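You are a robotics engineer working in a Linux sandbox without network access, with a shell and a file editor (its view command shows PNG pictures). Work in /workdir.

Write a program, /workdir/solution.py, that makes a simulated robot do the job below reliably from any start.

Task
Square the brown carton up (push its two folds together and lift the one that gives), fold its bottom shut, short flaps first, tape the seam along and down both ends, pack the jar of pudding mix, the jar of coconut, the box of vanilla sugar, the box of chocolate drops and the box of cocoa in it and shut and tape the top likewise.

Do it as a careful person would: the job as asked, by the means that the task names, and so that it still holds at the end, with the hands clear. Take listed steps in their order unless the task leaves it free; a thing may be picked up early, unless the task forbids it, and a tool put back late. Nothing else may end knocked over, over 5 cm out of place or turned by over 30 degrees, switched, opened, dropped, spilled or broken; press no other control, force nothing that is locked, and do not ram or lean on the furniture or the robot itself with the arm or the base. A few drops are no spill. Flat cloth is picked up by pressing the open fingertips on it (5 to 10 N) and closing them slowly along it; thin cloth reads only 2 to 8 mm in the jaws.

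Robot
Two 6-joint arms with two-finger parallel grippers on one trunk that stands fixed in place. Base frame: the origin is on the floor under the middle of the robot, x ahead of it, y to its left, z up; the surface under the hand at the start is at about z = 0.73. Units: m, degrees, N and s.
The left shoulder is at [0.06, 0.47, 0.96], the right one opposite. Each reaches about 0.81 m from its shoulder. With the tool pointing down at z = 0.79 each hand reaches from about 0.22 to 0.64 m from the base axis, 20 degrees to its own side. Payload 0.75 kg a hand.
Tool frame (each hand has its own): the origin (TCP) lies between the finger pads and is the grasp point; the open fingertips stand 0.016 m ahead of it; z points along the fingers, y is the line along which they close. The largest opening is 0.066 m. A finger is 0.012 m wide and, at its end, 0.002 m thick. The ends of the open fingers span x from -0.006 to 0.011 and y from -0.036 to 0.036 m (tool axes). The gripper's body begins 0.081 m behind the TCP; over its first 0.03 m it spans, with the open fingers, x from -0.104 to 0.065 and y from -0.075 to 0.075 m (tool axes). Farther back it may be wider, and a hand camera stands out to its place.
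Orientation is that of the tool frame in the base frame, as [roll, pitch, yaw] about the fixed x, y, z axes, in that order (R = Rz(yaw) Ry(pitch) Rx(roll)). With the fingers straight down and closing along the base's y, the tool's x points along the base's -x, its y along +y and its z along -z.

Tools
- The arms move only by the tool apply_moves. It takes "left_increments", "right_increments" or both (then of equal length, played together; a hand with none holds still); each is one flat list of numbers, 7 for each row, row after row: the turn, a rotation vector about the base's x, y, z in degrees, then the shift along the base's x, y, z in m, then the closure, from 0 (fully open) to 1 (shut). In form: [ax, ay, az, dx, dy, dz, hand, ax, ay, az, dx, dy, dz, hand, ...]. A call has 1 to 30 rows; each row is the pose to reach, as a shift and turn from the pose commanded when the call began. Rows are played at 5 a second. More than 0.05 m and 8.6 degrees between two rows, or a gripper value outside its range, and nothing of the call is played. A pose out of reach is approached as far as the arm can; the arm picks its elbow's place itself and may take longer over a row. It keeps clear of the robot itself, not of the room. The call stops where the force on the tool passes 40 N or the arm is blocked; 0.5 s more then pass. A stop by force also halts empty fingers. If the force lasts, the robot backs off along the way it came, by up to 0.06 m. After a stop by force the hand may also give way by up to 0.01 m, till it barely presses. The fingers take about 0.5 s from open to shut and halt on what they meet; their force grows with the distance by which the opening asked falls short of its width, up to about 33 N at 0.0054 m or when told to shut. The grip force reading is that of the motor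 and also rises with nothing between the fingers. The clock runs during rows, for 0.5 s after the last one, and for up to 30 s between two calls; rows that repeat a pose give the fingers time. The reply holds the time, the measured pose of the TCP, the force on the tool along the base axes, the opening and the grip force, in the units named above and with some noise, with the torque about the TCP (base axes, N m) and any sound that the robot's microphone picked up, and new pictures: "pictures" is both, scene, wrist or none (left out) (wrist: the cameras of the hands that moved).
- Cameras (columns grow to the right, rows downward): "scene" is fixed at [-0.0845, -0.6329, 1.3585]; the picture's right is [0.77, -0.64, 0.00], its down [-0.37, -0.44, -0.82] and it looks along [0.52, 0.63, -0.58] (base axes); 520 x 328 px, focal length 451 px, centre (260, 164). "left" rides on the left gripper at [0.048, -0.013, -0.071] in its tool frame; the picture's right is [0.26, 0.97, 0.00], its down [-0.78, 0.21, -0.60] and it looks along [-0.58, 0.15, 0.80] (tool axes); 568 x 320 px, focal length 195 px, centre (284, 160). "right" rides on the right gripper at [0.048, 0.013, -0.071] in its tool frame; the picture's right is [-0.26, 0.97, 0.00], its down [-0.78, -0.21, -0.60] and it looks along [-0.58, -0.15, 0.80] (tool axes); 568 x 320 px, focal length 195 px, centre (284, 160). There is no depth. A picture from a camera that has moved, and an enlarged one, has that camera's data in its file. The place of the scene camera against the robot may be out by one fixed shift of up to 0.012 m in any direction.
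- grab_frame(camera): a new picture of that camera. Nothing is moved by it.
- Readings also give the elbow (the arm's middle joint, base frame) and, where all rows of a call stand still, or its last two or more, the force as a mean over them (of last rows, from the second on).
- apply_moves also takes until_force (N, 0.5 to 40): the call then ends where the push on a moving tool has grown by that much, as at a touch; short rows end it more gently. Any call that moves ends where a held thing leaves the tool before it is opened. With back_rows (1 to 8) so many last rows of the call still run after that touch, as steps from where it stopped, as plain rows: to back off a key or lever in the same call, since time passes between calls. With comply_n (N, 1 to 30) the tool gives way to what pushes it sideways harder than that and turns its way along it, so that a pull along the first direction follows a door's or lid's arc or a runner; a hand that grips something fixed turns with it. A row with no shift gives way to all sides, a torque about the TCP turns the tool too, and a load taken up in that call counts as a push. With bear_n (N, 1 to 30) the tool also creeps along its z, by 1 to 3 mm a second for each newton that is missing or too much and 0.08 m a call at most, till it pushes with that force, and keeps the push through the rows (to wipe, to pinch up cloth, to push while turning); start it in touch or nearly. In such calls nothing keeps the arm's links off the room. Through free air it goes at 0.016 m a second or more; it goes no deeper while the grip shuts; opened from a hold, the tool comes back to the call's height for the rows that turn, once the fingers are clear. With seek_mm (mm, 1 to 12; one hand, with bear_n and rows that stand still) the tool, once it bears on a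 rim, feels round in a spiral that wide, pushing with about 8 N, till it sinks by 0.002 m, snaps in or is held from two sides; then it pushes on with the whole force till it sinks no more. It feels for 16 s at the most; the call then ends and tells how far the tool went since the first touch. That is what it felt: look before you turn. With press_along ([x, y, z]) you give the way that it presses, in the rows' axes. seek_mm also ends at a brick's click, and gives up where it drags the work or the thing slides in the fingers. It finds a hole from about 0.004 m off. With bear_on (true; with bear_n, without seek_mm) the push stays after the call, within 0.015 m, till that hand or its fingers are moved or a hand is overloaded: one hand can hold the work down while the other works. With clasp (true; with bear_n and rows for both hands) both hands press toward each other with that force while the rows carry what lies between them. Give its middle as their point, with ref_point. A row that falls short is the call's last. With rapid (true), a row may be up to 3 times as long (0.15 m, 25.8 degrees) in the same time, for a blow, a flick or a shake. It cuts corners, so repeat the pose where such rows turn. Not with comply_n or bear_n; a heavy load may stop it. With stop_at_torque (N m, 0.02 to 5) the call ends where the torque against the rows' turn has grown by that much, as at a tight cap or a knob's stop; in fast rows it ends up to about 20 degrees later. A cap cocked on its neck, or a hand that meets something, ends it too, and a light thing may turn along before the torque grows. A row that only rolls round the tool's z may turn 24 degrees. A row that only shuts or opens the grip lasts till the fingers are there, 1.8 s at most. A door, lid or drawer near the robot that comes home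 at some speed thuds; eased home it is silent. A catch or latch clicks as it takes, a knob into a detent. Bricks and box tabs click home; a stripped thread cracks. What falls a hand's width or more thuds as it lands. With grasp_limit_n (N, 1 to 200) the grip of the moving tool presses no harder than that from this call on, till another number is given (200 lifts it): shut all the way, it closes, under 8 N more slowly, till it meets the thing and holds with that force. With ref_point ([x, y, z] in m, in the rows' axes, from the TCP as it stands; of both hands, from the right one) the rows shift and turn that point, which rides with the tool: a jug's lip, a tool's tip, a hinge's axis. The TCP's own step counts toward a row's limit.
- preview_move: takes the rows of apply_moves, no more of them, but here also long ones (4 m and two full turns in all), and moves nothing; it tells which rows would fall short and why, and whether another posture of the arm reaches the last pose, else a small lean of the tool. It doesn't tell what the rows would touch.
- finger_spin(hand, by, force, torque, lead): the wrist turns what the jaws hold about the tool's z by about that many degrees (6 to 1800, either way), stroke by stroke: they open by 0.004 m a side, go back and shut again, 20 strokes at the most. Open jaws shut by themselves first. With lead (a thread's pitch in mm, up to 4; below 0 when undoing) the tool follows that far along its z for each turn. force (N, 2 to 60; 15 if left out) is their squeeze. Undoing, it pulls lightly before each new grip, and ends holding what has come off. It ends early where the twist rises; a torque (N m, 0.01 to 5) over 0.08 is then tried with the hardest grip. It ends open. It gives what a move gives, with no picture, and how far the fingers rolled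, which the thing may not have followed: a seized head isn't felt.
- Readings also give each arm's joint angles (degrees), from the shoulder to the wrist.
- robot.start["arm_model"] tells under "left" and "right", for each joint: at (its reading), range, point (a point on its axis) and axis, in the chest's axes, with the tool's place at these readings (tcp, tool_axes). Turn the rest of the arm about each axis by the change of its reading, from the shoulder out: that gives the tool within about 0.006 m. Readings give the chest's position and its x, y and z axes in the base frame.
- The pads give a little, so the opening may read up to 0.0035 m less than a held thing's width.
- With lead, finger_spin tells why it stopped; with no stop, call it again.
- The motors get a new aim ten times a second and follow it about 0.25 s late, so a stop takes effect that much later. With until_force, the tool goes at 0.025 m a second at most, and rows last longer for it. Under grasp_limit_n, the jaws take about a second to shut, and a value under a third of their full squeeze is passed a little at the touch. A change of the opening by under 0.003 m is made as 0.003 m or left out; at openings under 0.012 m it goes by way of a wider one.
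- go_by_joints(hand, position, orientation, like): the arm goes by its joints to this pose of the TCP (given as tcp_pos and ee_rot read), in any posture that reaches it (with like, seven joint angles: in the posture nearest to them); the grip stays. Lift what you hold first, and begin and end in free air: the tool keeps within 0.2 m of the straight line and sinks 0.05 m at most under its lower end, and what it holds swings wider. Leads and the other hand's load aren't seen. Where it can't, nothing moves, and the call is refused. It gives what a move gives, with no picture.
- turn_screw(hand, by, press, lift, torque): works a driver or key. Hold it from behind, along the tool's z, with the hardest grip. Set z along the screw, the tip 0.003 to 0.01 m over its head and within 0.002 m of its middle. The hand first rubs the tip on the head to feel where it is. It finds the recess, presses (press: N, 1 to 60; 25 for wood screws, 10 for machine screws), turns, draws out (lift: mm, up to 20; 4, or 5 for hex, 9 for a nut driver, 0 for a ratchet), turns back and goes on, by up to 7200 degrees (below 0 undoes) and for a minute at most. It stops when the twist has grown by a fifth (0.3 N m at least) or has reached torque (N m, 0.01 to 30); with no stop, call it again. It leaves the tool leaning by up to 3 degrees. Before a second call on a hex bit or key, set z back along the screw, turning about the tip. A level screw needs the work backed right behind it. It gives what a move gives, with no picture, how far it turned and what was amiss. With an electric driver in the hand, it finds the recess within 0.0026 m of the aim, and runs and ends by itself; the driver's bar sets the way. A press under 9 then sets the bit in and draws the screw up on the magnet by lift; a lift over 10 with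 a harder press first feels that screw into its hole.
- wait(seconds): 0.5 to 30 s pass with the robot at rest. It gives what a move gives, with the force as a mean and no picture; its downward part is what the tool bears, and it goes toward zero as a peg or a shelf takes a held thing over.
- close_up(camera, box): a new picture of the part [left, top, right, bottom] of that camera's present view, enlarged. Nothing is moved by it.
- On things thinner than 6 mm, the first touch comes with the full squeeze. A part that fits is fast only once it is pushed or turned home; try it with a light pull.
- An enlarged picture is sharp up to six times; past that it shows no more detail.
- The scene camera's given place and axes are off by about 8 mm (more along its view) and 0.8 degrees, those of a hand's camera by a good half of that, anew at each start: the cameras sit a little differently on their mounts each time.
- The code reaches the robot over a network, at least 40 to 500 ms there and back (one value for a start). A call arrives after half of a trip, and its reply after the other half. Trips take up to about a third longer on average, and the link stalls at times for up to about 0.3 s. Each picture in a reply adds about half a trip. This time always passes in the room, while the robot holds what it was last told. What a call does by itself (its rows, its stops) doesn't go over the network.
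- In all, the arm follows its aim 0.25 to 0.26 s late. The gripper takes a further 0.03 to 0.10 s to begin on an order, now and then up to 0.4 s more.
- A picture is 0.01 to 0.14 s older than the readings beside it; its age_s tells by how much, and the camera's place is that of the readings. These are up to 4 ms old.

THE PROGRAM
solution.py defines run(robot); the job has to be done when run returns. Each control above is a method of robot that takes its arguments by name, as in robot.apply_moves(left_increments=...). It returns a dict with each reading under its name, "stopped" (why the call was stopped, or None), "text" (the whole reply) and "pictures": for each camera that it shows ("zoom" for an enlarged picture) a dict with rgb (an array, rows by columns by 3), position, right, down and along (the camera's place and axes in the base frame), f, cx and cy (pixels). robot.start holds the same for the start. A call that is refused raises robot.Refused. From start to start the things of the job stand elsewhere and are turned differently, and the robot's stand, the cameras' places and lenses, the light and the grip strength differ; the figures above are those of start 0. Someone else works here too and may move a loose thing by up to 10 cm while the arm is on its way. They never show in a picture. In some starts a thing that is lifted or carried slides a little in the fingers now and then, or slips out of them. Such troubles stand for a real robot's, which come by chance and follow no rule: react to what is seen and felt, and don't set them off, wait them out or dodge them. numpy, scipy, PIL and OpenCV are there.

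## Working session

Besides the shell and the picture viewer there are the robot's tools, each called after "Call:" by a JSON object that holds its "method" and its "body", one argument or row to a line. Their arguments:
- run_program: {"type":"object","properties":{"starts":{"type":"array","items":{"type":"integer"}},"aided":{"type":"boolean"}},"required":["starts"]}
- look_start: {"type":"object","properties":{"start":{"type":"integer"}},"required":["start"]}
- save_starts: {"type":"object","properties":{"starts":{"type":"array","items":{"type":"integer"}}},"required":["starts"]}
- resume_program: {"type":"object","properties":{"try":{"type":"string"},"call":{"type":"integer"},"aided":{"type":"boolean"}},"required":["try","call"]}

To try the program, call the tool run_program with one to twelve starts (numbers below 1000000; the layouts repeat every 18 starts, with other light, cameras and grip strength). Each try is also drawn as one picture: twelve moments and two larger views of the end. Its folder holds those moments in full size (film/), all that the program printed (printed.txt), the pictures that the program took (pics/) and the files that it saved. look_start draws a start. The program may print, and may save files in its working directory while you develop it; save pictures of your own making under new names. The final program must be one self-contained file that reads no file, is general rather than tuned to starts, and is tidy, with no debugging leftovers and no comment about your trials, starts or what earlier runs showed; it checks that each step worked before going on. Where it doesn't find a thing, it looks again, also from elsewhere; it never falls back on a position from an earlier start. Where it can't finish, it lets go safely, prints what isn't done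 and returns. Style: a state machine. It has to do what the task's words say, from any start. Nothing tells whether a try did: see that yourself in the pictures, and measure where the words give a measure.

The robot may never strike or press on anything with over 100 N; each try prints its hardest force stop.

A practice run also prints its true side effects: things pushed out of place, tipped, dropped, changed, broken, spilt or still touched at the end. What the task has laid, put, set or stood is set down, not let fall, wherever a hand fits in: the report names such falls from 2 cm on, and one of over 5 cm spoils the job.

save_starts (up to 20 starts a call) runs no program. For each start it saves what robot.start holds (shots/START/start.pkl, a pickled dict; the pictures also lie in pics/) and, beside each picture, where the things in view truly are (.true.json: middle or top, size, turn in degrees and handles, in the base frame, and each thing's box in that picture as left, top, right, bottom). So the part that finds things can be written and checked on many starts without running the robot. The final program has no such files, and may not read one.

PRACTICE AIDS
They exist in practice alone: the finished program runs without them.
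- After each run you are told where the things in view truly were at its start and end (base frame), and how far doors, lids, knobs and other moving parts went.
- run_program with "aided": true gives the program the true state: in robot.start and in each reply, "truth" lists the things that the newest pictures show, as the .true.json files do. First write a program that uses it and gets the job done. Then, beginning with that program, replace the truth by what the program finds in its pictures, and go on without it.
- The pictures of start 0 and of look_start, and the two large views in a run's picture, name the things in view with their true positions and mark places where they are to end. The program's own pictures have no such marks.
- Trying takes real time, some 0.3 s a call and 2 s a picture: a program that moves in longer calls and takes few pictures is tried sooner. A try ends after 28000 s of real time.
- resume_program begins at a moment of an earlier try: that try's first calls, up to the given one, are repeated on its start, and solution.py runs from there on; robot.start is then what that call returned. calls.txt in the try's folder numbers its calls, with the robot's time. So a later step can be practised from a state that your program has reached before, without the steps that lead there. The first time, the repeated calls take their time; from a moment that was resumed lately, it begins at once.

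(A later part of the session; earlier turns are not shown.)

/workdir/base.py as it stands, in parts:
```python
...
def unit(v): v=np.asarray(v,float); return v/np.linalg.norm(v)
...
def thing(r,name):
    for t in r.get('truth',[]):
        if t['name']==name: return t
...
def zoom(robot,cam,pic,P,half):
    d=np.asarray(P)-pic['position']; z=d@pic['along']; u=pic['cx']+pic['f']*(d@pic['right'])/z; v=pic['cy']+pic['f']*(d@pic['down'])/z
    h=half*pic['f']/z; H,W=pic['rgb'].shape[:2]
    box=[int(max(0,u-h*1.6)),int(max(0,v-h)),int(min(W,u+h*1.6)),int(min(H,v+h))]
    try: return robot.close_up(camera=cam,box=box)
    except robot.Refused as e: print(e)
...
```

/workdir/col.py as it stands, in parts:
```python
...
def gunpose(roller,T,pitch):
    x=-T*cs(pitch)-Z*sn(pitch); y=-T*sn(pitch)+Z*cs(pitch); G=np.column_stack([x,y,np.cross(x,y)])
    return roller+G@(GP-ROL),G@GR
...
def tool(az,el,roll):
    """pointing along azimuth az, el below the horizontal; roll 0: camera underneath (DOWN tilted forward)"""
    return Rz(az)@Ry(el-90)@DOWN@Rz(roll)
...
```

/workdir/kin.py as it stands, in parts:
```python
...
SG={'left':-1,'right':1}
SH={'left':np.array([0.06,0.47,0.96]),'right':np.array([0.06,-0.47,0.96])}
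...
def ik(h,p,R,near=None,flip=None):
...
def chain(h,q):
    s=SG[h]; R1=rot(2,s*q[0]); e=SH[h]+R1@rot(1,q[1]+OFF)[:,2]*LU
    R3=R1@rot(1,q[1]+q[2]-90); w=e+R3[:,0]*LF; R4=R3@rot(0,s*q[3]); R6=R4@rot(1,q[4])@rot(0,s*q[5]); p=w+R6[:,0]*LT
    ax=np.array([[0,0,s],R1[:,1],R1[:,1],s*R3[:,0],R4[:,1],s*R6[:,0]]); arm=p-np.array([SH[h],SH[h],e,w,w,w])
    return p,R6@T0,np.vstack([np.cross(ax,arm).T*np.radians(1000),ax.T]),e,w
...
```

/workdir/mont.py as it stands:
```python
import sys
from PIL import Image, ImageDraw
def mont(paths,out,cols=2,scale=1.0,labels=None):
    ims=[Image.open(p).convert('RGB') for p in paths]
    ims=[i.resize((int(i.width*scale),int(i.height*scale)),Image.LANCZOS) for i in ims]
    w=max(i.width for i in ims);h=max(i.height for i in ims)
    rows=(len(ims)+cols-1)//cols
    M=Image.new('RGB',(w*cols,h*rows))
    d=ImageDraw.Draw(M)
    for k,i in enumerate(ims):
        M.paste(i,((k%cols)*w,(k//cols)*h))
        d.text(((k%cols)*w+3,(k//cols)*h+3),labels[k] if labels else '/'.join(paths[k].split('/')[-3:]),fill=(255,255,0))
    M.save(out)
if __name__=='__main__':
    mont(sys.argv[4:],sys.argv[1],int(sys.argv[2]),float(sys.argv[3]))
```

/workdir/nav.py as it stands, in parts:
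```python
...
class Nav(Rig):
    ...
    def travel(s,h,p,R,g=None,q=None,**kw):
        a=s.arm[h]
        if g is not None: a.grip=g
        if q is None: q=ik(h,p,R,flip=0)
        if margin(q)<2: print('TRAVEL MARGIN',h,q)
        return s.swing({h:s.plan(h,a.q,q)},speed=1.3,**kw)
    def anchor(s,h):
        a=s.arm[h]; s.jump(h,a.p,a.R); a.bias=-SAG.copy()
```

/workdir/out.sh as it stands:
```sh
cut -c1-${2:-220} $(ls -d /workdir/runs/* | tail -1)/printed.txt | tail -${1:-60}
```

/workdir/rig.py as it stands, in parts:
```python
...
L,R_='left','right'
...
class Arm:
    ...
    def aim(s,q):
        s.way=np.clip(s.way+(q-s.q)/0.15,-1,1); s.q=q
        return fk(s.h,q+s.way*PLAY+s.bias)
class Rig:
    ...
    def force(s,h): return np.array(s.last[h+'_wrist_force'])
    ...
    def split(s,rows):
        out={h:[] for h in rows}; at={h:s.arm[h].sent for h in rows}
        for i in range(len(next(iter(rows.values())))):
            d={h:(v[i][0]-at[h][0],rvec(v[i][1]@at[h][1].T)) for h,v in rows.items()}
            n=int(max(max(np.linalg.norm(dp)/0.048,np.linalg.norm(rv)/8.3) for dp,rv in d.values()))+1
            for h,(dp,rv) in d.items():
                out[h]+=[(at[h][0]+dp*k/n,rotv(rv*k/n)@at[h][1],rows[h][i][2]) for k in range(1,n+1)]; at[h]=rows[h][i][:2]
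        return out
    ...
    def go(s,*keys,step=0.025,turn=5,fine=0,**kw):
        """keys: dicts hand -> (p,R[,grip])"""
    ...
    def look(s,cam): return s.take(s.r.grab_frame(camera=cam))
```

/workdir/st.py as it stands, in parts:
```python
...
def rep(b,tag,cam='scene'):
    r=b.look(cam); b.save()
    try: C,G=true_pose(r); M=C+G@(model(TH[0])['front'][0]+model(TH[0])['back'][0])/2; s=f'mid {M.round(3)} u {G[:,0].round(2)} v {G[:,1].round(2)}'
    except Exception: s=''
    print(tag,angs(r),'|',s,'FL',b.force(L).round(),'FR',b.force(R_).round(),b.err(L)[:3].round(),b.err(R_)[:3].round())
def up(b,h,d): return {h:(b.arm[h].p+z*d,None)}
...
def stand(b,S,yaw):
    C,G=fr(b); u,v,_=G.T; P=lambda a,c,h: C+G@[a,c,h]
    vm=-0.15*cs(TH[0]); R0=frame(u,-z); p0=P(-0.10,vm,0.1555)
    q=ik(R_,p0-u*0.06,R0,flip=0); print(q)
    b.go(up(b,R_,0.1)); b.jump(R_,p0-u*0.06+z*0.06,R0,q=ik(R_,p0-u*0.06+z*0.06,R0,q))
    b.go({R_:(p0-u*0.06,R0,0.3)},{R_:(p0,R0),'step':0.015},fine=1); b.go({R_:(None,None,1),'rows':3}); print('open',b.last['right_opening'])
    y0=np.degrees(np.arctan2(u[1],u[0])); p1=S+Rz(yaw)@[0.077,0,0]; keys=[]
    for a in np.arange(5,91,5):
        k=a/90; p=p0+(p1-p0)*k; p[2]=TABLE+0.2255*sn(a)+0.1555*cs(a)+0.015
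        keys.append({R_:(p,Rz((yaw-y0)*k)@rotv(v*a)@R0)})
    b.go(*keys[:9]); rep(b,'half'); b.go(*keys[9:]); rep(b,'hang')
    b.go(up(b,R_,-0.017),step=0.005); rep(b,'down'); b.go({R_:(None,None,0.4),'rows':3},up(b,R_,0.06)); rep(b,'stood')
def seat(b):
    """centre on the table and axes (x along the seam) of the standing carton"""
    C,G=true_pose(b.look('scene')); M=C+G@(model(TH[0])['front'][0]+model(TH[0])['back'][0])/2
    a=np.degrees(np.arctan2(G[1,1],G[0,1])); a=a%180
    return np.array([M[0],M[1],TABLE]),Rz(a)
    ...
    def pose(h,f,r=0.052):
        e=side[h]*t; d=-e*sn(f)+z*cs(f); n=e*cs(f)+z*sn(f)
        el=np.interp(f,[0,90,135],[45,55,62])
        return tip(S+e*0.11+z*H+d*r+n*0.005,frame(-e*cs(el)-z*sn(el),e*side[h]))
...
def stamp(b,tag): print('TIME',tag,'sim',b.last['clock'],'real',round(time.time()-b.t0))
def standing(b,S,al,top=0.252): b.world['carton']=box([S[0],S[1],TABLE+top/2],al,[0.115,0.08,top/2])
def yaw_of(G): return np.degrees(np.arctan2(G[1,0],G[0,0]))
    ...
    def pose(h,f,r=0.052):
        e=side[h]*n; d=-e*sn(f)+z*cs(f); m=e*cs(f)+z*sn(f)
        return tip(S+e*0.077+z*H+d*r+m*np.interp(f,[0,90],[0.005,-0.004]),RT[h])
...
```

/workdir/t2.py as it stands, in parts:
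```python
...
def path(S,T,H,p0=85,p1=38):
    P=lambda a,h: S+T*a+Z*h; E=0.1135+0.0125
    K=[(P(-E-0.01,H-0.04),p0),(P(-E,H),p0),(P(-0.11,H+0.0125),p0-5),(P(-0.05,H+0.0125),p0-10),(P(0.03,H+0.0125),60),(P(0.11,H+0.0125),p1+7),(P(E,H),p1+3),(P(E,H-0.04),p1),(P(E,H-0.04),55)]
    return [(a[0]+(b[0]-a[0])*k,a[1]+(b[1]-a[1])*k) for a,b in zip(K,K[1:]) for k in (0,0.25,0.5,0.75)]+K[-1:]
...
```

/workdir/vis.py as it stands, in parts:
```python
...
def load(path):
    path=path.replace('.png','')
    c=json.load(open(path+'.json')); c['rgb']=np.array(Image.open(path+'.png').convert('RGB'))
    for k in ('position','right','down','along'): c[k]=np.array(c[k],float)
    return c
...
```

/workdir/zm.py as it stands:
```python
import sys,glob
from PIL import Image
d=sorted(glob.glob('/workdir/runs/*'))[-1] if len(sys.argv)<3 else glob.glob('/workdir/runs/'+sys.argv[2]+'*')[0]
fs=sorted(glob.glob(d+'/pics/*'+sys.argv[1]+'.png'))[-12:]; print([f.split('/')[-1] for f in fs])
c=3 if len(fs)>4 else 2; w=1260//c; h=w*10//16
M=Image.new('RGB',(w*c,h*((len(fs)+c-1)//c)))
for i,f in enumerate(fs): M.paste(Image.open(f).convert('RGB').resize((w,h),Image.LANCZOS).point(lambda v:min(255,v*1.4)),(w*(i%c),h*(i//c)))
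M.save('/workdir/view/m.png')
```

View /workdir/view/m.png

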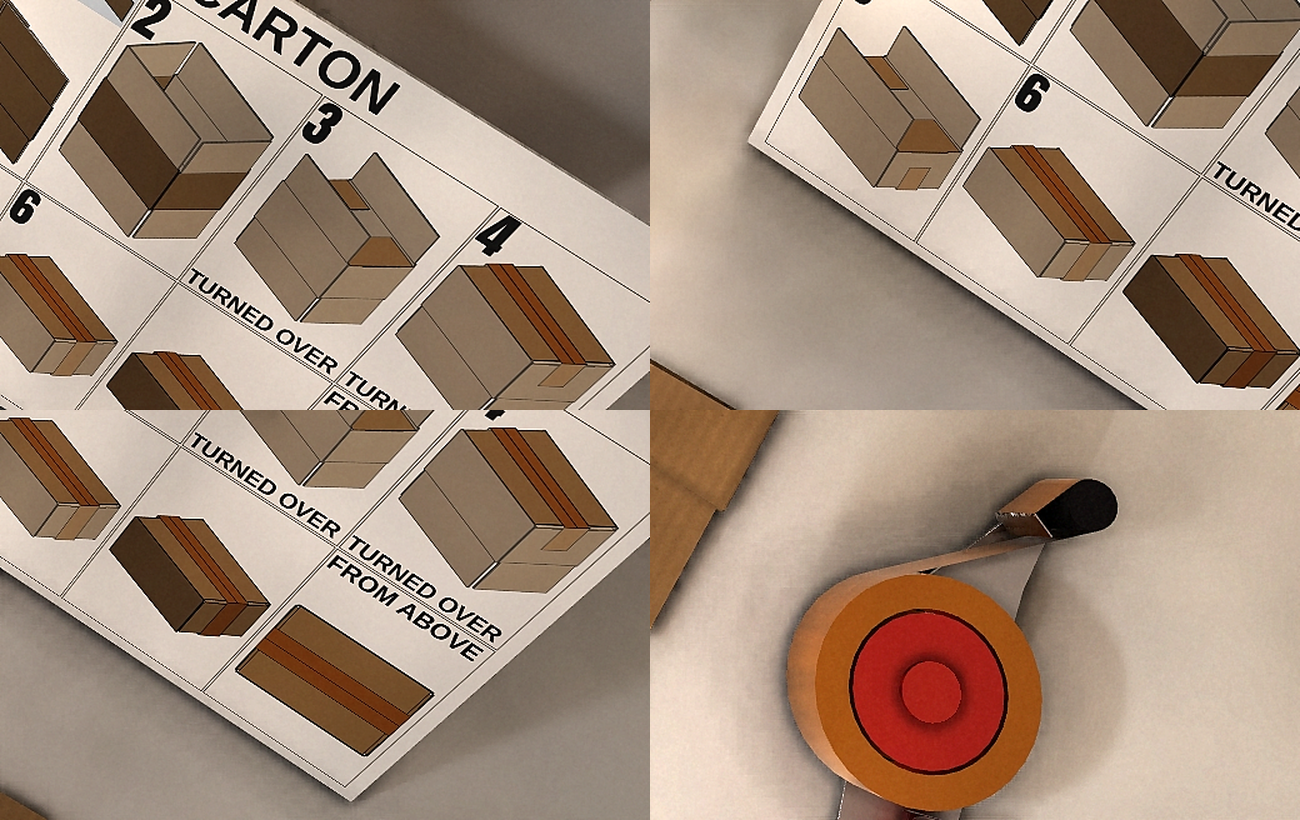

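```bash
cd /workdir; cat > solution.py <<'E'
import sys,time; sys.path.insert(0,'/workdir')
from st import *
def run(robot):
    b=Nav(robot); stamp(b,0); b.gun=True; b.arm[R_].grip=1
    S,G=seat(b); al=yaw_of(G); standing(b,S,al,0.18); T,n,_=G.T; H=0.178; E=0.126
    b.anchor(R_)
    K=lambda a,h,p: {R_:gunpose(S+T*a+z*(H+h)-n*0.009,T,p)}
    def where():
        p,R=b.pose(R_); Gg=R@GR.T; q=p+Gg@(ROL-GP)-S-z*H
        print('      roller',(1000*q@G).round(),'pitch',round(np.degrees(np.arcsin(-Gg[2,0]))),'F',(b.force(R_)@G).round(),'op',b.last['right_opening'],[l for l in b.last['text'].split('\n') if 'sound' in l.lower() or 'hear' in l.lower()])
    def see(tag,P):
        where(); rep(b,tag); zoom(robot,'scene',b.pics['scene'],P,0.11)
    b.go(K(-E-0.02,-0.05,80),fine=1); b.look('left')
    b.go(K(-E,-0.05,80),K(-E+0.018,-0.05,80),step=0.005); where(); b.look('left')
    b.go(K(-E+0.018,-0.02,80),K(-E+0.018,-0.002,78),step=0.006); see('up',S+z*H-T*0.1); b.look('left')
    b.go(K(-0.09,0.0,74),K(-0.04,0.0,70),step=0.008); see('mid',S+z*H-T*0.05); b.look('left')
    b.go(up(b,L,0.04),{L:(b.arm[L].p+z*0.05+T*0.05-n*0.06,None)},step=0.012)
    RL=tool(al+120,45,0); P=lambda h: tip(S-n*0.052-T*0.02+z*(H+h),RL)
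    b.go(K(0.02,0.0,64),step=0.008); where()
    b.travel(L,*P(0.04)); b.go({L:P(0.01)},{L:P(-0.016)},step=0.008); see('rehold',S+z*H)
    b.go(K(0.10,0.0,45),step=0.008); see('end',S+z*H+T*0.05)
    for a,p in ((0.11,40),(0.12,35),(0.128,32),(0.136,30)):
        b.go(K(a,-0.003,p),step=0.005); where()
    see('over',S+z*H+T*0.1)
    for a,h in ((0.134,-0.015),(0.126,-0.025),(0.12,-0.035),(0.118,-0.055)):
        b.go(K(a,h,30),step=0.005); where()
    see('down',S+z*H+T*0.1)
    b.go(K(0.118,-0.055,42),turn=3); where()
    b.go(K(0.12,-0.055,55),turn=3); see('cut',S+z*H+T*0.1)
    b.go(K(0.17,-0.05,50),K(0.17,0.06,50)); see('off',S+z*H+T*0.1)
    b.go(up(b,L,0.08)); see('end',S+z*H)
    b.travel(L,*aim(L,S+T*0.11+z*(H-0.03),al+150,45,0.2)) if 0 else None
E
```

```text
(no output)
```

Call:
{"method": "resume_program", "body": {
  "try": "runs/058_start15",
  "call": 186,
  "aided": true
}}

```text
start 15: the program ran to its end; ended at 472 s after 46 calls; force stops 0; side effects: tape gun is still touched; picture: runs/061_start15/film.png
truly, at the start (base frame, m): jar of pudding mix middle [0.342, 0.039, 0.763], turned -177.0 degrees; brown carton inside top [0.366, -0.17, 0.808], turned -85.0 degrees; jar of coconut middle [0.458, 0.146, 0.763], turned 45.0 degrees; box of vanilla sugar middle [0.339, 0.197, 0.748], turned 158.0 degrees; box of chocolate drops middle [0.631, 0.171, 0.749], turned 46.0 degrees; box of cocoa middle [0.504, 0.269, 0.761], turned -164.0 degrees; brown carton left wall middle [0.407, -0.131, 0.738], turned to 2.0 degrees (shut 90.0, open 0.0); brown carton left bottom flap middle [0.322, -0.139, 0.738], turned to 0.0 degrees (shut 90.0, open 0.0); brown carton front bottom flap middle [0.322, -0.174, 0.732], turned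 to 0.0 degrees (shut 90.0, open 0.0); brown carton left top flap middle [0.491, -0.123, 0.738], turned to 0.0 degrees (shut 90.0, open 0.0); brown carton front top flap middle [0.499, -0.158, 0.732], turned to 0.0 degrees (shut 90.0, open 0.0); brown carton back wall middle [0.423, -0.315, 0.741], turned to 178.0 degrees (shut 90.0, open 0.0); brown carton back bottom flap middle [0.335, -0.323, 0.741], turned to 0.0 degrees (shut 90.0, open 0.0); brown carton back top flap middle [0.512, -0.307, 0.741], turned to 0.0 degrees (shut 90.0, open 0.0); carton leaflet middle [0.797, -0.151, 0.863], turned -103.0 degrees
truly, at the end (base frame, m): brown carton middle [0.386, -0.203, 0.856], turned -30.0 degrees; jar of pudding mix middle [0.342, 0.056, 0.763], turned -175.0 degrees; brown carton inside top [0.424, -0.136, 0.901], turned -30.0 degrees; jar of coconut middle [0.46, 0.172, 0.763], turned 51.0 degrees; box of vanilla sugar middle [0.339, 0.197, 0.748], turned 158.0 degrees; box of chocolate drops middle [0.631, 0.171, 0.749], turned 46.0 degrees; box of cocoa middle [0.504, 0.269, 0.761], turned -164.0 degrees; brown carton back bottom flap middle [0.442, -0.093, 0.93], turned to 53.1 degrees (shut 90.0, open 0.0); red tape gun middle [0.227, -0.021, 1.092], turned -50.0 degrees; brown carton back wall middle [0.457, -0.067, 0.856], turned to 87.8 degrees (shut 90.0, open 0.0); brown carton right bottom flap middle [0.485, -0.172, 0.904], turned to 88.7 degrees (shut 90.0, open 0.0); brown carton front bottom flap middle [0.401, -0.177, 0.931], turned to 51.2 degrees (shut 90.0, open 0.0); brown carton left bottom flap middle [0.358, -0.097, 0.904], turned to 88.7 degrees (shut 90.0, open 0.0); brown carton left wall middle [0.324, -0.079, 0.856], turned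 to 92.2 degrees (shut 90.0, open 0.0); brown carton back top flap middle [0.456, -0.068, 0.768], turned to 1.7 degrees (shut 90.0, open 0.0); brown carton left top flap middle [0.324, -0.079, 0.772], turned to -0.0 degrees (shut 90.0, open 0.0)
truly, parts that move: brown carton left wall turns from 90 (shut) to 0 (open) degrees: 2 at the start, 2 to 92.4 on the way, 92.2 at the end; brown carton left bottom flap turns from 90 (shut) to 0 (open) degrees: 0 at the start, 0 to 90 on the way, 88.7 at the end; brown carton front bottom flap turns from 90 (shut) to 0 (open) degrees: 0 at the start, 0 to 90.3 on the way, 51.2 at the end; brown carton left top flap turns from 90 (shut) to 0 (open) degrees: 0 at the start, 0 to 0 on the way, -0 at the end; brown carton front top flap turns from 90 (shut) to 0 (open) degrees: 0 at the start, 0 to 0 on the way, 0 at the end; brown carton back wall turns from 90 (shut) to 0 (open) degrees: 178 at the start, 87.6 to 178 on the way, 87.8 at the end; brown carton back bottom flap turns from 90 (shut) to 0 (open) degrees: 0 at the start, 0 to 90.3 on the way, 53.1 at the end; brown carton back top flap turns from 90 (shut) to 0 (open) degrees: 0 at the start, -1.3 to 2.5 on the way, 1.7 at the end
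. -10.   4.] pitch 64 F [ -1. -13.   3.] op 0.0248 ['heard: snap']
      roller [21. -8.  4.] pitch 63 F [-1. -9.  2.] op 0.0248 []
rehold bB=87.1 bT=-0.9 fB=90.0 lB=89.7 rB=89.7 w=87.4 | mid [ 0.418 -0.131  0.856] u [ 0.  0. -1.] v [-0.84  0.55  0.  ] FL [ 6. -5. 19.] FR [6. 7. 2.] [ 2. -1. 17.] [-3.  0.  3.]
      roller [102. -10.   0.] pitch 45 F [-8. 12. -5.] op 0.0245 []
end bB=86.3 bT=-0.9 fB=87.2 lB=89.6 rB=89.6 w=87.4 | mid [ 0.418 -0.131  0.856] u [ 0.  0. -1.] v [-0.84  0.55  0.  ] FL [ 2. -1. 17.] FR [  0. -14.  -5.] [ 2. -1. 17.] [-2.  1. -0.]
      roller [110.  -9.  -2.] pitch 40 F [-9. 12. -2.] op 0.0245 []
      roller [122.  -8.  -3.] pitch 35 F [-9. 12. -2.] op 0.0245 []
      roller [130.  -9.  -3.] pitch 32 F [-11.  12.  -2.] op 0.0245 []
      roller [143.  -7. -11.] pitch 31 F [-10.  11.  -4.] op 0.0224 []
      roller [143.  -7. -11.] pitch 31 F [-10.  11.  -4.] op 0.0224 []
over bB=85.4 bT=-0.9 fB=53.3 lB=89.2 rB=89.6 w=87.6 | mid [ 0.418 -0.131  0.856] u [-0.  0. -1.] v [-0.84  0.55  0.  ] FL [ 2.  1. 16.] FR [  3. -15.  -4.] [ 3. -1. 17.] [-4.  1. -4.]
      roller [141.  -8. -25.] pitch 31 F [ 2. -0.  1.] op 0.022 []
      roller [132.  -7. -36.] pitch 31 F [ 6. -5. -1.] op 0.022 []
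      roller [126.  -6. -46.] pitch 31 F [ 3. -3. -0.] op 0.022 []
      roller [125.  -7. -65.] pitch 32 F [ 2. -1.  1.] op 0.022 []
      roller [125.  -7. -65.] pitch 32 F [ 2. -1.  1.] op 0.022 []
down bB=84.7 bT=-0.9 fB=53.2 lB=89.1 rB=89.6 w=87.5 | mid [ 0.418 -0.131  0.856] u [-0.  0. -1.] v [-0.84  0.55  0.  ] FL [ 1.  0. 18.] FR [-2.  2.  1.] [ 3. -1. 17.] [-4.  0. -6.]
      roller [127.  -5. -70.] pitch 43 F [ 11. -14.  -7.] op 0.022 []
      roller [139.  -6. -68.] pitch 57 F [ 12. -12.  -7.] op 0.0224 []
cut bB=82.4 bT=2.5 fB=54.1 lB=89.5 rB=89.0 w=92.4 | mid [ 0.427 -0.138  0.856] u [-0. -0. -1.] v [-0.87  0.5   0.  ] FL [ 1. -1. 16.] FR [-4. 16. -7.] [ 3. -1. 17.] [-13.   6. -10.]
      roller [178.  -5.  48.] pitch 51 F [ -5.   5. -11.] op 0.022 []
off bB=82.3 bT=2.5 fB=51.2 lB=89.5 rB=88.9 w=92.4 | mid [ 0.427 -0.138  0.856] u [-0. -0. -1.] v [-0.87  0.5  -0.  ] FL [-1.  1. 17.] FR [  2.  -7. -11.] [ 3. -1. 17.] [ -6.   2. -11.]
MARGIN ('left', None, array([ 0.4712, -0.0848,  0.9847]))
      roller [179.  -5.  49.] pitch 51 F [-3.  3. -9.] op 0.022 []
end bB=53.1 bT=1.7 fB=51.2 lB=88.7 rB=88.7 w=92.2 | mid [ 0.421 -0.135  0.856] u [-0. -0. -1.] v [-0.87  0.49  0.  ] FL [-18.  18.  -2.] FR [ 1. -4. -9.] [ -2.   5. -22.] [-6.  2. -9.]
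```

```bash
cd /workdir; sh out.sh 50 230; python zm.py zoom
```

```text
TIME 0 sim 404.4 real 0
      roller [-121.   -1.  -61.] pitch 79 F [-16. -17.  -1.] op 0.022 []
      roller [-116.   -3.  -15.] pitch 77 F [ -5.  -2. -13.] op 0.022 []
up bB=90.3 bT=0.8 fB=90.3 lB=90.0 rB=90.0 w=89.8 | mid [ 0.424 -0.128  0.859] u [ 0.02 -0.02 -1.  ] v [-0.85  0.52 -0.03] FL [ 1. -1. 14.] FR [  5.  -1. -13.] [0. 0. 0.] [  5.  -4. -14.]
      roller [-68.  -2.  -2.] pitch 66 F [-14. -18.   1.] op 0.0276 ['heard: rip, rip']
mid bB=90.3 bT=-0.8 fB=90.3 lB=90.0 rB=90.0 w=89.1 | mid [ 0.417 -0.13   0.856] u [-0.  0. -1.] v [-0.84  0.55  0.  ] FL [-3.  0. 14.] FR [22.  8.  1.] [-3. -2.  2.] [ 13. -10.  -4.]
      roller [ 20. -10.   4.] pitch 64 F [ -1. -13.   3.] op 0.0248 ['heard: snap']
      roller [21. -8.  4.] pitch 63 F [-1. -9.  2.] op 0.0248 []
rehold bB=87.1 bT=-0.9 fB=90.0 lB=89.7 rB=89.7 w=87.4 | mid [ 0.418 -0.131  0.856] u [ 0.  0. -1.] v [-0.84  0.55  0.  ] FL [ 6. -5. 19.] FR [6. 7. 2.] [ 2. -1. 17.] [-3.  0.  3.]
      roller [102. -10.   0.] pitch 45 F [-8. 12. -5.] op 0.0245 []
end bB=86.3 bT=-0.9 fB=87.2 lB=89.6 rB=89.6 w=87.4 | mid [ 0.418 -0.131  0.856] u [ 0.  0. -1.] v [-0.84  0.55  0.  ] FL [ 2. -1. 17.] FR [  0. -14.  -5.] [ 2. -1. 17.] [-2.  1. -0.]
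      roller [110.  -9.  -2.] pitch 40 F [-9. 12. -2.] op 0.0245 []
      roller [122.  -8.  -3.] pitch 35 F [-9. 12. -2.] op 0.0245 []
      roller [130.  -9.  -3.] pitch 32 F [-11.  12.  -2.] op 0.0245 []
      roller [143.  -7. -11.] pitch 31 F [-10.  11.  -4.] op 0.0224 []
      roller [143.  -7. -11.] pitch 31 F [-10.  11.  -4.] op 0.0224 []
over bB=85.4 bT=-0.9 fB=53.3 lB=89.2 rB=89.6 w=87.6 | mid [ 0.418 -0.131  0.856] u [-0.  0. -1.] v [-0.84  0.55  0.  ] FL [ 2.  1. 16.] FR [  3. -15.  -4.] [ 3. -1. 17.] [-4.  1. -4.]
      roller [141.  -8. -25.] pitch 31 F [ 2. -0.  1.] op 0.022 []
      roller [132.  -7. -36.] pitch 31 F [ 6. -5. -1.] op 0.022 []
      roller [126.  -6. -46.] pitch 31 F [ 3. -3. -0.] op 0.022 []
      roller [125.  -7. -65.] pitch 32 F [ 2. -1.  1.] op 0.022 []
      roller [125.  -7. -65.] pitch 32 F [ 2. -1.  1.] op 0.022 []
down bB=84.7 bT=-0.9 fB=53.2 lB=89.1 rB=89.6 w=87.5 | mid [ 0.418 -0.131  0.856] u [-0.  0. -1.] v [-0.84  0.55  0.  ] FL [ 1.  0. 18.] FR [-2.  2.  1.] [ 3. -1. 17.] [-4.  0. -6.]
      roller [127.  -5. -70.] pitch 43 F [ 11. -14.  -7.] op 0.022 []
      roller [139.  -6. -68.] pitch 57 F [ 12. -12.  -7.] op 0.0224 []
cut bB=82.4 bT=2.5 fB=54.1 lB=89.5 rB=89.0 w=92.4 | mid [ 0.427 -0.138  0.856] u [-0. -0. -1.] v [-0.87  0.5   0.  ] FL [ 1. -1. 16.] FR [-4. 16. -7.] [ 3. -1. 17.] [-13.   6. -10.]
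      roller [178.  -5.  48.] pitch 51 F [ -5.   5. -11.] op 0.022 []
off bB=82.3 bT=2.5 fB=51.2 lB=89.5 rB=88.9 w=92.4 | mid [ 0.427 -0.138  0.856] u [-0. -0. -1.] v [-0.87  0.5  -0.  ] FL [-1.  1. 17.] FR [  2.  -7. -11.] [ 3. -1. 17.] [ -6.   2. -11.]
MARGIN ('left', None, array([ 0.4712, -0.0848,  0.9847]))
      roller [179.  -5.  49.] pitch 51 F [-3.  3. -9.] op 0.022 []
end bB=53.1 bT=1.7 fB=51.2 lB=88.7 rB=88.7 w=92.2 | mid [ 0.421 -0.135  0.856] u [-0. -0. -1.] v [-0.87  0.49  0.  ] FL [-18.  18.  -2.] FR [ 1. -4. -9.] [ -2.   5. -22.] [-6.  2. -9.]
['241_zoom.png', '245_zoom.png', '252_zoom.png', '255_zoom.png', '261_zoom.png', '267_zoom.png', '271_zoom.png', '274_zoom.png', '277_zoom.png']
```

View /workdir/view/m.png

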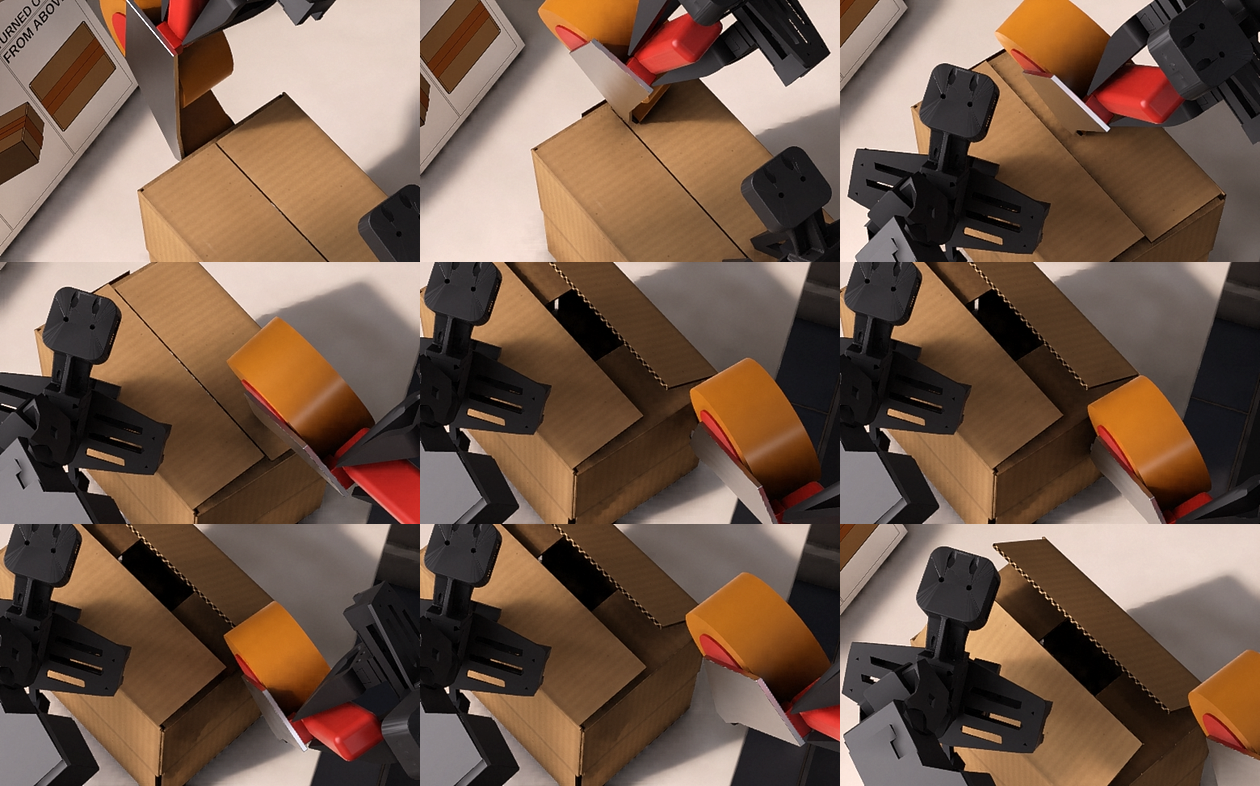

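```bash
cd /workdir
ls runs/*/*.pkl | head; python - <<'E'
import pickle,numpy as np,sys
sys.path.insert(0,'/workdir')
from kin import *
lg=pickle.load(open('log1.pkl','rb')); print(len(lg), lg[0])
E
python mont.py view/m.png 2 1.1 $(ls runs/061*/pics/*left.png | tail -4)
```

```text
runs/024_start2/log.pkl
runs/024_start7/log.pkl
28 ('left', (array([0.3514, 0.079 , 1.0042]), array([[-0.985 , -0.1207,  0.1231],
       [-0.1724,  0.7004, -0.6926],
       [-0.0027, -0.7034, -0.7107]])), array([ 43.5,   4.5, 103.8,  41.2,  39.2,  28.1]), [10.7, -11.4, -1.0], [-0.08, -0.27, 0.22])
```

View /workdir/view/m.png

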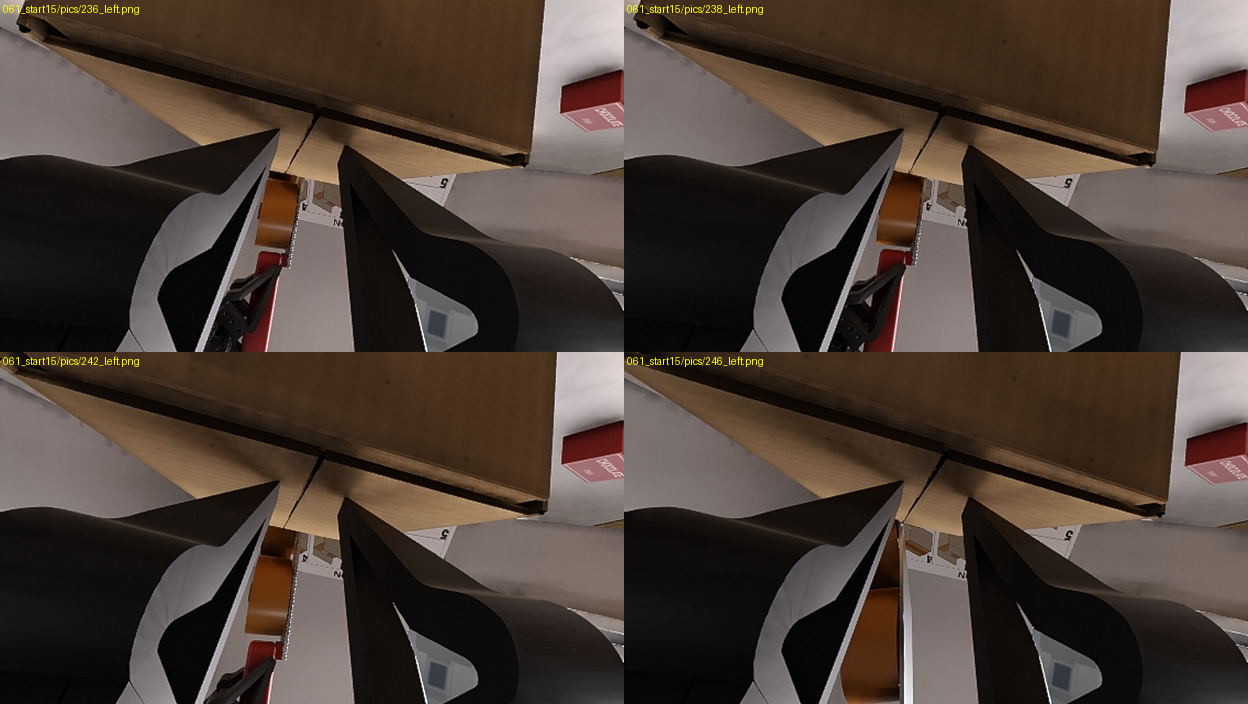

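```bash
cd /workdir; python - <<'E'
import pickle,numpy as np,sys
sys.path.insert(0,'/workdir')
from kin import *
for f in ['log1.pkl','runs/024_start2/log.pkl','runs/024_start7/log.pkl']:
    lg=pickle.load(open(f,'rb')); print(f,len(lg))
    try:
      for hh in SG:
        X=[];Y=[];Gq=[]
        for h,(p,R),q,F,Tq in lg:
            if h!=hh: continue
            qc=ik(h,p,R,q)
            if qc is None or abs(q[4])<15: continue
            _,_,J,e,w=chain(h,q); J=J.copy(); J[:3]/=np.radians(1000)
            X.append(J.T@np.r_[F,Tq]); Y.append(q-qc); Gq.append([np.linalg.norm((e-SH[h])[:2]),np.linalg.norm((w-e)[:2]),-R[:,2][:2]@unit((w-SH[h])[:2])])
        X=np.array(X);Y=np.array(Y);Gq=np.array(Gq)
        if len(X)<5: continue
        print(hh,len(X))
        for j in range(6):
            A=np.c_[X[:,j],np.ones(len(X))]; c=np.linalg.lstsq(A,Y[:,j],rcond=None)[0]
            A2=np.c_[A,Gq]; c2=np.linalg.lstsq(A2,Y[:,j],rcond=None)[0]
            print('  ',j,'deg/Nm %.2f off %.2f res %.2f'%(c[0],c[1],np.std(Y[:,j]-A@c)),'tau sd %.2f'%X[:,j].std(),c2.round(2),'res %.2f'%np.std(Y[:,j]-A2@c2))
    except Exception as ex: print(ex,lg[0])
E
```

```text
log1.pkl 28
left 7
   0 deg/Nm 0.22 off -0.29 res 0.33 tau sd 3.75 [ 0.23 -3.6  -1.93  8.88 -2.69] res 0.21
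   1 deg/Nm 0.20 off 0.61 res 1.06 tau sd 5.89 [  0.27  -8.08  42.69 -33.31 -22.85] res 0.45
   2 deg/Nm 0.23 off 0.23 res 0.58 tau sd 4.65 [  0.12 -29.23   4.74  98.86   1.35] res 0.10
   3 deg/Nm 0.28 off -0.37 res 0.38 tau sd 0.91 [  0.66 -34.8    5.42 107.19  -4.62] res 0.15
   4 deg/Nm -0.10 off -0.01 res 0.43 tau sd 2.81 [   0.04   29.06    4.43 -107.64   -3.55] res 0.16
   5 deg/Nm 1.26 off 0.28 res 0.60 tau sd 0.04 [  0.98  31.77  -6.93 -96.92   3.94] res 0.27
right 20
   0 deg/Nm 0.24 off -0.05 res 0.24 tau sd 0.43 [ 0.2  -0.46  1.66  0.42 -0.34] res 0.23
   1 deg/Nm 0.15 off 0.94 res 1.01 tau sd 2.75 [ 0.12 -5.14  1.83 19.49 -1.38] res 0.99
   2 deg/Nm 0.19 off 0.23 res 0.31 tau sd 3.34 [ 0.19 -6.33 -0.09 22.64 -0.45] res 0.24
   3 deg/Nm -0.01 off 0.14 res 0.46 tau sd 0.23 [ -0.19   8.41  -1.04 -28.19   0.31] res 0.33
   4 deg/Nm -0.09 off 0.25 res 0.47 tau sd 1.76 [ -0.12  13.65   2.5  -47.4    0.76] res 0.28
   5 deg/Nm 0.83 off -0.16 res 0.44 tau sd 0.06 [  1.46 -10.55   1.46  35.09  -0.77] res 0.29
runs/024_start2/log.pkl 70
not enough values to unpack (expected 5, got 2) {'left': {'qc': array([ 51.2191,  20.9094, 103.9861, -62.3336,  59.8848,  82.7479]), 'q': array([ 51.3,  19.7, 104.7, -62.2,  59.4,  82. ]), 'q2': array([ 51.3,  19.7, 104.7, -62.2,  59.4,  82. ]), 'p': array([0.4583, 0.2186, 0.9241]), 'R': array([[-0.6968, -0.0942,  0.7111],
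       [ 0.2214,  0.9147,  0.3382],
       [-0.6823,  0.3931, -0.6165]]), 'pm': [0.4559, 0.219, 0.9297], 'F': [0.3, -1.0, 4.4], 'T': [0.1, 0.06, 0.15], 'qs': [array([50.2147,  4.3173, 83.0986, -4.5736, 92.0831, 49.5536]), array([50.6663,  4.7794, 85.6587, -9.2009, 88.0656, 50.0079]), array([ 51.076 ,   5.4107,  88.2554, -13.9039,  83.9731,  51.0303]), array([ 51.429 ,   6.2507,  90.8388, -18.7578,  79.8816,  52.6536]), array([ 51.7109,   7.3381,  93.3576, -23.8425,  75.8757,  54.9153]), array([ 51.9082,   8.7107,  95.7587, -29.2384,  72.0512,  57.8545]), array([ 52.0082,  10.4037,  97.987 , -35.0188,  68.5182,  61.5045]), array([ 51.9993,  12.4485,  99.9846, -41.2363,  65.4014,  65.8785]), array([ 51.8707,  14.8708, 101.6917, -47.9049,  62.836 ,  70.95  ]), array([ 51.6133,  17.6885, 103.0465, -54.9778,  60.9579,  76.6295]), array([ 51.2191,  20.9094, 103.9861, -62.3336,  59.8848,  82.7479])]}, 'right': {'qc': array([ 19.9023,  28.2435,  60.2893,  14.5684, 101.9874, -91.48  ]), 'q': array([ 19.8,  29.9,  57.2,  15.2, 105.3, -90.6]), 'q2': array([ 19.8,  30. ,  57. ,  15.2, 105.4, -90.7]), 'p': array([ 0.474 , -0.2679,  1.0135]), 'R': array([[ 0.3588, -0.8976, -0.2562],
       [-0.8976, -0.4071,  0.1689],
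       [-0.2559,  0.1694, -0.9518]]), 'pm': [0.4733, -0.2676, 1.0172], 'F': [-20.0, -6.5, -7.0], 'T': [0.12, -0.33, -0.11], 'qs': [array([51.1282, 18.7956, 76.4185,  0.5796, 84.7189, 46.1047]), array([49.6969, 18.0157, 77.4663,  1.2406, 83.8268, 39.7314]), array([48.22  , 17.3423, 78.3563,  1.9867, 83.0813, 33.2921]), array([46.7029, 16.7798, 79.0846,  2.8074, 82.4925, 26.7947]), array([45.1519, 16.3324, 79.6479,  3.6904, 82.0691, 20.2499]), array([43.5744, 16.0036, 80.0433,  4.6215, 81.8185, 13.6701]), array([41.9781, 15.796 , 80.2682,  5.585 , 81.7457,  7.0699]), array([40.3714, 15.7115, 80.3207,  6.5644, 81.8541,  0.4647]), array([38.7627, 15.7511, 80.1994,  7.5426, 82.1444, -6.1292]), array([ 37.1607,  15.9149,  79.9033,   8.5029,  82.6154, -12.6961]), array([ 35.5739,  16.2019,  79.4322,   9.4296,  83.2635, -19.2208]), array([ 34.0104,  16.6107,  78.7862,  10.308 ,  84.0834, -25.6897]), array([ 32.4777,  17.1386,  77.966 ,  11.1253,  85.068 , -32.0911]), array([ 30.9827,  17.7828,  76.9723,  11.8709,  86.2089, -38.4155]), array([ 29.5313,  18.5397,  75.8062,  12.5362,  87.4969, -44.656 ]), array([ 28.1287,  19.4057,  74.4689,  13.1148,  88.9222, -50.8081]), array([ 26.7789,  20.3768,  72.9612,  13.6022,  90.4749, -56.8698]), array([ 25.4852,  21.4493,  71.2836,  13.996 ,  92.1455, -62.8413]), array([ 24.2496,  22.6199,  69.4358,  14.2951,  93.9248, -68.7249]), array([ 23.0734,  23.8858,  67.4165,  14.5001,  95.8047, -74.5246]), array([ 21.9571,  25.2451,  65.2229,  14.6124,  97.7783, -80.2458]), array([ 20.9004,  26.6973,  62.8499,  14.6342,  99.8403, -85.8952]), array([ 19.9023,  28.2435,  60.2893,  14.5684, 101.9874, -91.48  ])]}}
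runs/024_start7/log.pkl 70
not enough values to unpack (expected 5, got 2) {'left': {'qc': array([ 51.2191,  20.9094, 103.9861, -62.3336,  59.8848,  82.7479]), 'q': array([ 51.2,  18.9, 104.7, -61.5,  59.3,  80.9]), 'q2': array([ 51.1,  19. , 104.7, -61.5,  59.3,  80.9]), 'p': array([0.4583, 0.2186, 0.9241]), 'R': array([[-0.6968, -0.0942,  0.7111],
       [ 0.2214,  0.9147,  0.3382],
       [-0.6823,  0.3931, -0.6165]]), 'pm': [0.4553, 0.2195, 0.9335], 'F': [-1.5, -0.5, 5.0], 'T': [0.16, 0.06, 0.27], 'qs': [array([61.6105, 25.8442, 57.0919, -4.3891, 97.5949, 60.6988]), array([61.0537, 23.855 , 62.6602, -8.7014, 93.7657, 59.8001]), array([ 60.459 ,  22.1654,  67.9049, -13.0084,  89.9038,  59.4227]), array([ 59.814 ,  20.7576,  72.8857, -17.368 ,  86.0194,  59.5664]), array([ 59.1057,  19.6294,  77.6333, -21.8424,  82.1369,  60.244 ]), array([ 58.3208,  18.7883,  82.1603, -26.4991,  78.2924,  61.4806]), array([ 57.4452,  18.2494,  86.466 , -31.4119,  74.5345,  63.3114]), array([ 56.4651,  18.0333,  90.5394, -36.6589,  70.9259,  65.78  ]), array([ 55.3661,  18.1642,  94.3602, -42.3185,  67.547 ,  68.9329]), array([ 54.1343,  18.6693,  97.9001, -48.461 ,  64.4977,  72.8094]), array([ 52.7561,  19.5759, 101.1232, -55.1326,  61.8984,  77.4251]), array([ 51.2191,  20.9094, 103.9861, -62.3336,  59.8848,  82.7479])]}, 'right': {'qc': array([ 19.9023,  28.2435,  60.2893,  14.5684, 101.9874, -91.48  ]), 'q': array([ 19.4,  28.8,  59.6,  15.2, 102.9, -91.2]), 'q2': array([ 19.5,  28.9,  59.5,  15.2, 102.9, -91.3]), 'p': array([ 0.474 , -0.2679,  1.0135]), 'R': array([[ 0.3588, -0.8976, -0.2562],
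       [-0.8976, -0.4071,  0.1689],
       [-0.2559,  0.1694, -0.9518]]), 'pm': [0.4741, -0.2698, 1.0133], 'F': [-18.0, -7.1, -6.0], 'T': [0.03, -0.37, -0.11], 'qs': [array([ 10.2647,  -1.6858, 105.852 ,   0.7921,  76.1226,   5.104 ]), array([ 10.6642,  -0.9263, 104.7434,   1.7229,  76.3997,   0.4186]), array([ 11.052 ,  -0.1112, 103.5681,   2.653 ,  76.7559,  -4.2676]), array([ 11.4313,   0.7597, 102.3234,   3.5764,  77.1938,  -8.9483]), array([ 11.8055,   1.6864, 101.0065,   4.4871,  77.7153, -13.6174]), array([ 12.1774,   2.6686,  99.6146,   5.3796,  78.3221, -18.2688]), array([ 12.55  ,   3.7063,  98.1449,   6.2484,  79.0151, -22.8971]), array([ 12.9257,   4.7991,  96.5943,   7.0885,  79.795 , -27.4973]), array([ 13.3069,   5.9468,  94.9598,   7.8955,  80.6618, -32.065 ]), array([ 13.6956,   7.1492,  93.2379,   8.6654,  81.6155, -36.5963]), array([ 14.0937,   8.4062,  91.4253,   9.3948,  82.6558, -41.088 ]), array([ 14.5026,   9.7177,  89.5179,  10.081 ,  83.782 , -45.5375]), array([ 14.9235,  11.0841,  87.5116,  10.7217,  84.9938, -49.943 ]), array([ 15.3575,  12.5059,  85.4013,  11.3155,  86.2906, -54.303 ]), array([ 15.8053,  13.9841,  83.1816,  11.8614,  87.6723, -58.6168]), array([ 16.2674,  15.5203,  80.8458,  12.3589,  89.1388, -62.8842]), array([ 16.744 ,  17.1165,  78.3863,  12.8082,  90.691 , -67.1052]), array([ 17.2353,  18.776 ,  75.7936,  13.2099,  92.3302, -71.2803]), array([ 17.7412,  20.503 ,  73.056 ,  13.5654,  94.059 , -75.41  ]), array([ 18.2613,  22.3034,  70.159 ,  13.8762,  95.8814, -79.4948]), array([ 18.7953,  24.1855,  67.0835,  14.1448,  97.8034, -83.5351]), array([ 19.3425,  26.1602,  63.8049,  14.3742,  99.8343, -87.5307]), array([ 19.9023,  28.2435,  60.2893,  14.5684, 101.9874, -91.48  ])]}}
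```

```bash
cd /workdir; cat >> st.py <<'E'
def heard(r): return ''.join(l[6:] for l in r['text'].split('\n') if l.startswith('heard'))
class Taper:
    def __init__(s,b,S,al,H,side=0.):
        s.b=b; s.G=Rz(al); s.o=S+z*H+s.G[:,1]*side; s.off=np.zeros(3)
    def at(s):
        p,R=s.b.pose(R_); Gg=R@GR.T; return (p+Gg@(ROL-GP)-s.o)@s.G
    def to(s,a,h,pitch,press=(0,0),learn=(1,1,1),step=0.008,tag=''):
        b=s.b; want=np.array([a,0,h]); c=want+s.off+[press[0],0,press[1]]
        r=b.go({R_:gunpose(s.o+s.G@c,s.G[:,0],pitch)},step=step,turn=3); m=s.at()
        s.off+=0.6*(want-m)*learn
        print('  ',tag,'want',(want*1000).round(),'at',(m*1000).round(),'off',(s.off*1000).round(),'p',pitch,'F',(b.force(R_)@s.G).round(),'op',b.last['right_opening'],heard(r))
        return m
E
cat > solution.py <<'E'
import sys,time; sys.path.insert(0,'/workdir')
from st import *
def run(robot):
    b=Nav(robot); stamp(b,0); b.gun=True; b.arm[R_].grip=1
    S,G=seat(b); al=yaw_of(G); standing(b,S,al,0.18); T,n,_=G.T; H=0.178; E=0.126
    b.anchor(R_); t=Taper(b,S,al,H,-0.007)
    def see(tag,P):
        rep(b,tag); g=thing(b.last,'red tape gun'); p,R=b.pose(R_); Gg=R@GR.T
        if g: print('      gun',((g['centre']-(p-Gg@GP))@G*1000).round(),g['yaw'],g['tilt'],'model tilt',np.degrees(np.arccos(Gg[2,2])).round(1))
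        zoom(robot,'scene',b.pics['scene'],P,0.11)
    t.to(-0.145,0.04,80,step=0.02); t.to(-0.12,0.04,80); t.to(-0.09,0.04,80); see('dry',S+z*H-T*0.1); b.look('left'); t.to(-0.06,0.04,80)
    t.to(-0.145,0.04,80,step=0.02); t.to(-0.145,-0.055,80,step=0.02); t.to(-0.14,-0.055,80); m=t.to(-0.135,-0.053,80)
    for i in range(8):
        m0=m; m=t.to(m[0],-0.05,80,(0.006,0),(0,1,1),tag='seek')
        if m[0]-m0[0]<0.001 and i: break
    a0=m[0]
    while m[2]<0.02:
        m=t.to(min(m[0],a0+0.003),m[2]+(0.01 if m[2]<-0.015 else 0.004),80,(0.006,0),(0,1,1),tag='wall')
        if m[2]>-0.008 and m[0]>a0+0.005: break
    see('up',S+z*H-T*0.1)
    m=t.to(m[0]+0.006,m[2]+0.002,80,(0.003,-0.003),(0,1,0),tag='edge')
    while m[0]<-0.04: m=t.to(m[0]+0.012,m[2],80,(0,-0.008),(1,1,0),tag='top')
    see('mid',S+z*H-T*0.05); b.look('left')
    b.go(up(b,L,0.04),{L:(b.arm[L].p+z*0.05+T*0.05-n*0.06,None)},step=0.012)
    RL=tool(al+120,45,0); P=lambda h: tip(S-n*0.052-T*0.02+z*(H+h),RL)
    pit=lambda a: round(np.interp(a,[-0.04,0.085],[80,40]))
    while m[0]<0.02: m=t.to(m[0]+0.012,m[2],pit(m[0]+0.012),(0,-0.008),(1,1,0),tag='top')
    b.travel(L,*P(0.04)); b.go({L:P(0.01)},{L:P(-0.016)},step=0.008); see('rehold',S+z*H)
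    while m[0]<0.09: m=t.to(m[0]+0.012,m[2],pit(m[0]+0.012),(0,-0.008),(1,1,0),tag='top')
    h0=m[2]; see('end',S+z*H+T*0.05)
    while m[2]>h0-0.005 and m[0]<0.16: m=t.to(m[0]+0.006,h0,40,(0,-0.008),(0.5,1,0),tag='far')
    t.off[0]=0
    while m[2]>h0-0.06: m=t.to(m[0],m[2]-0.01,40,(-0.007,0),(0,1,1),tag='down')
    see('down',S+z*H+T*0.1)
    for p in (48,56): m=t.to(m[0],m[2],p,(-0.003,0),(0,1,1),tag='cut')
    t.to(0.17,-0.05,50,step=0.015); t.to(0.17,0.06,50,step=0.02); b.go(up(b,L,0.05)); see('off',S+z*H+T*0.05)
E
```

```text
(no output)
```

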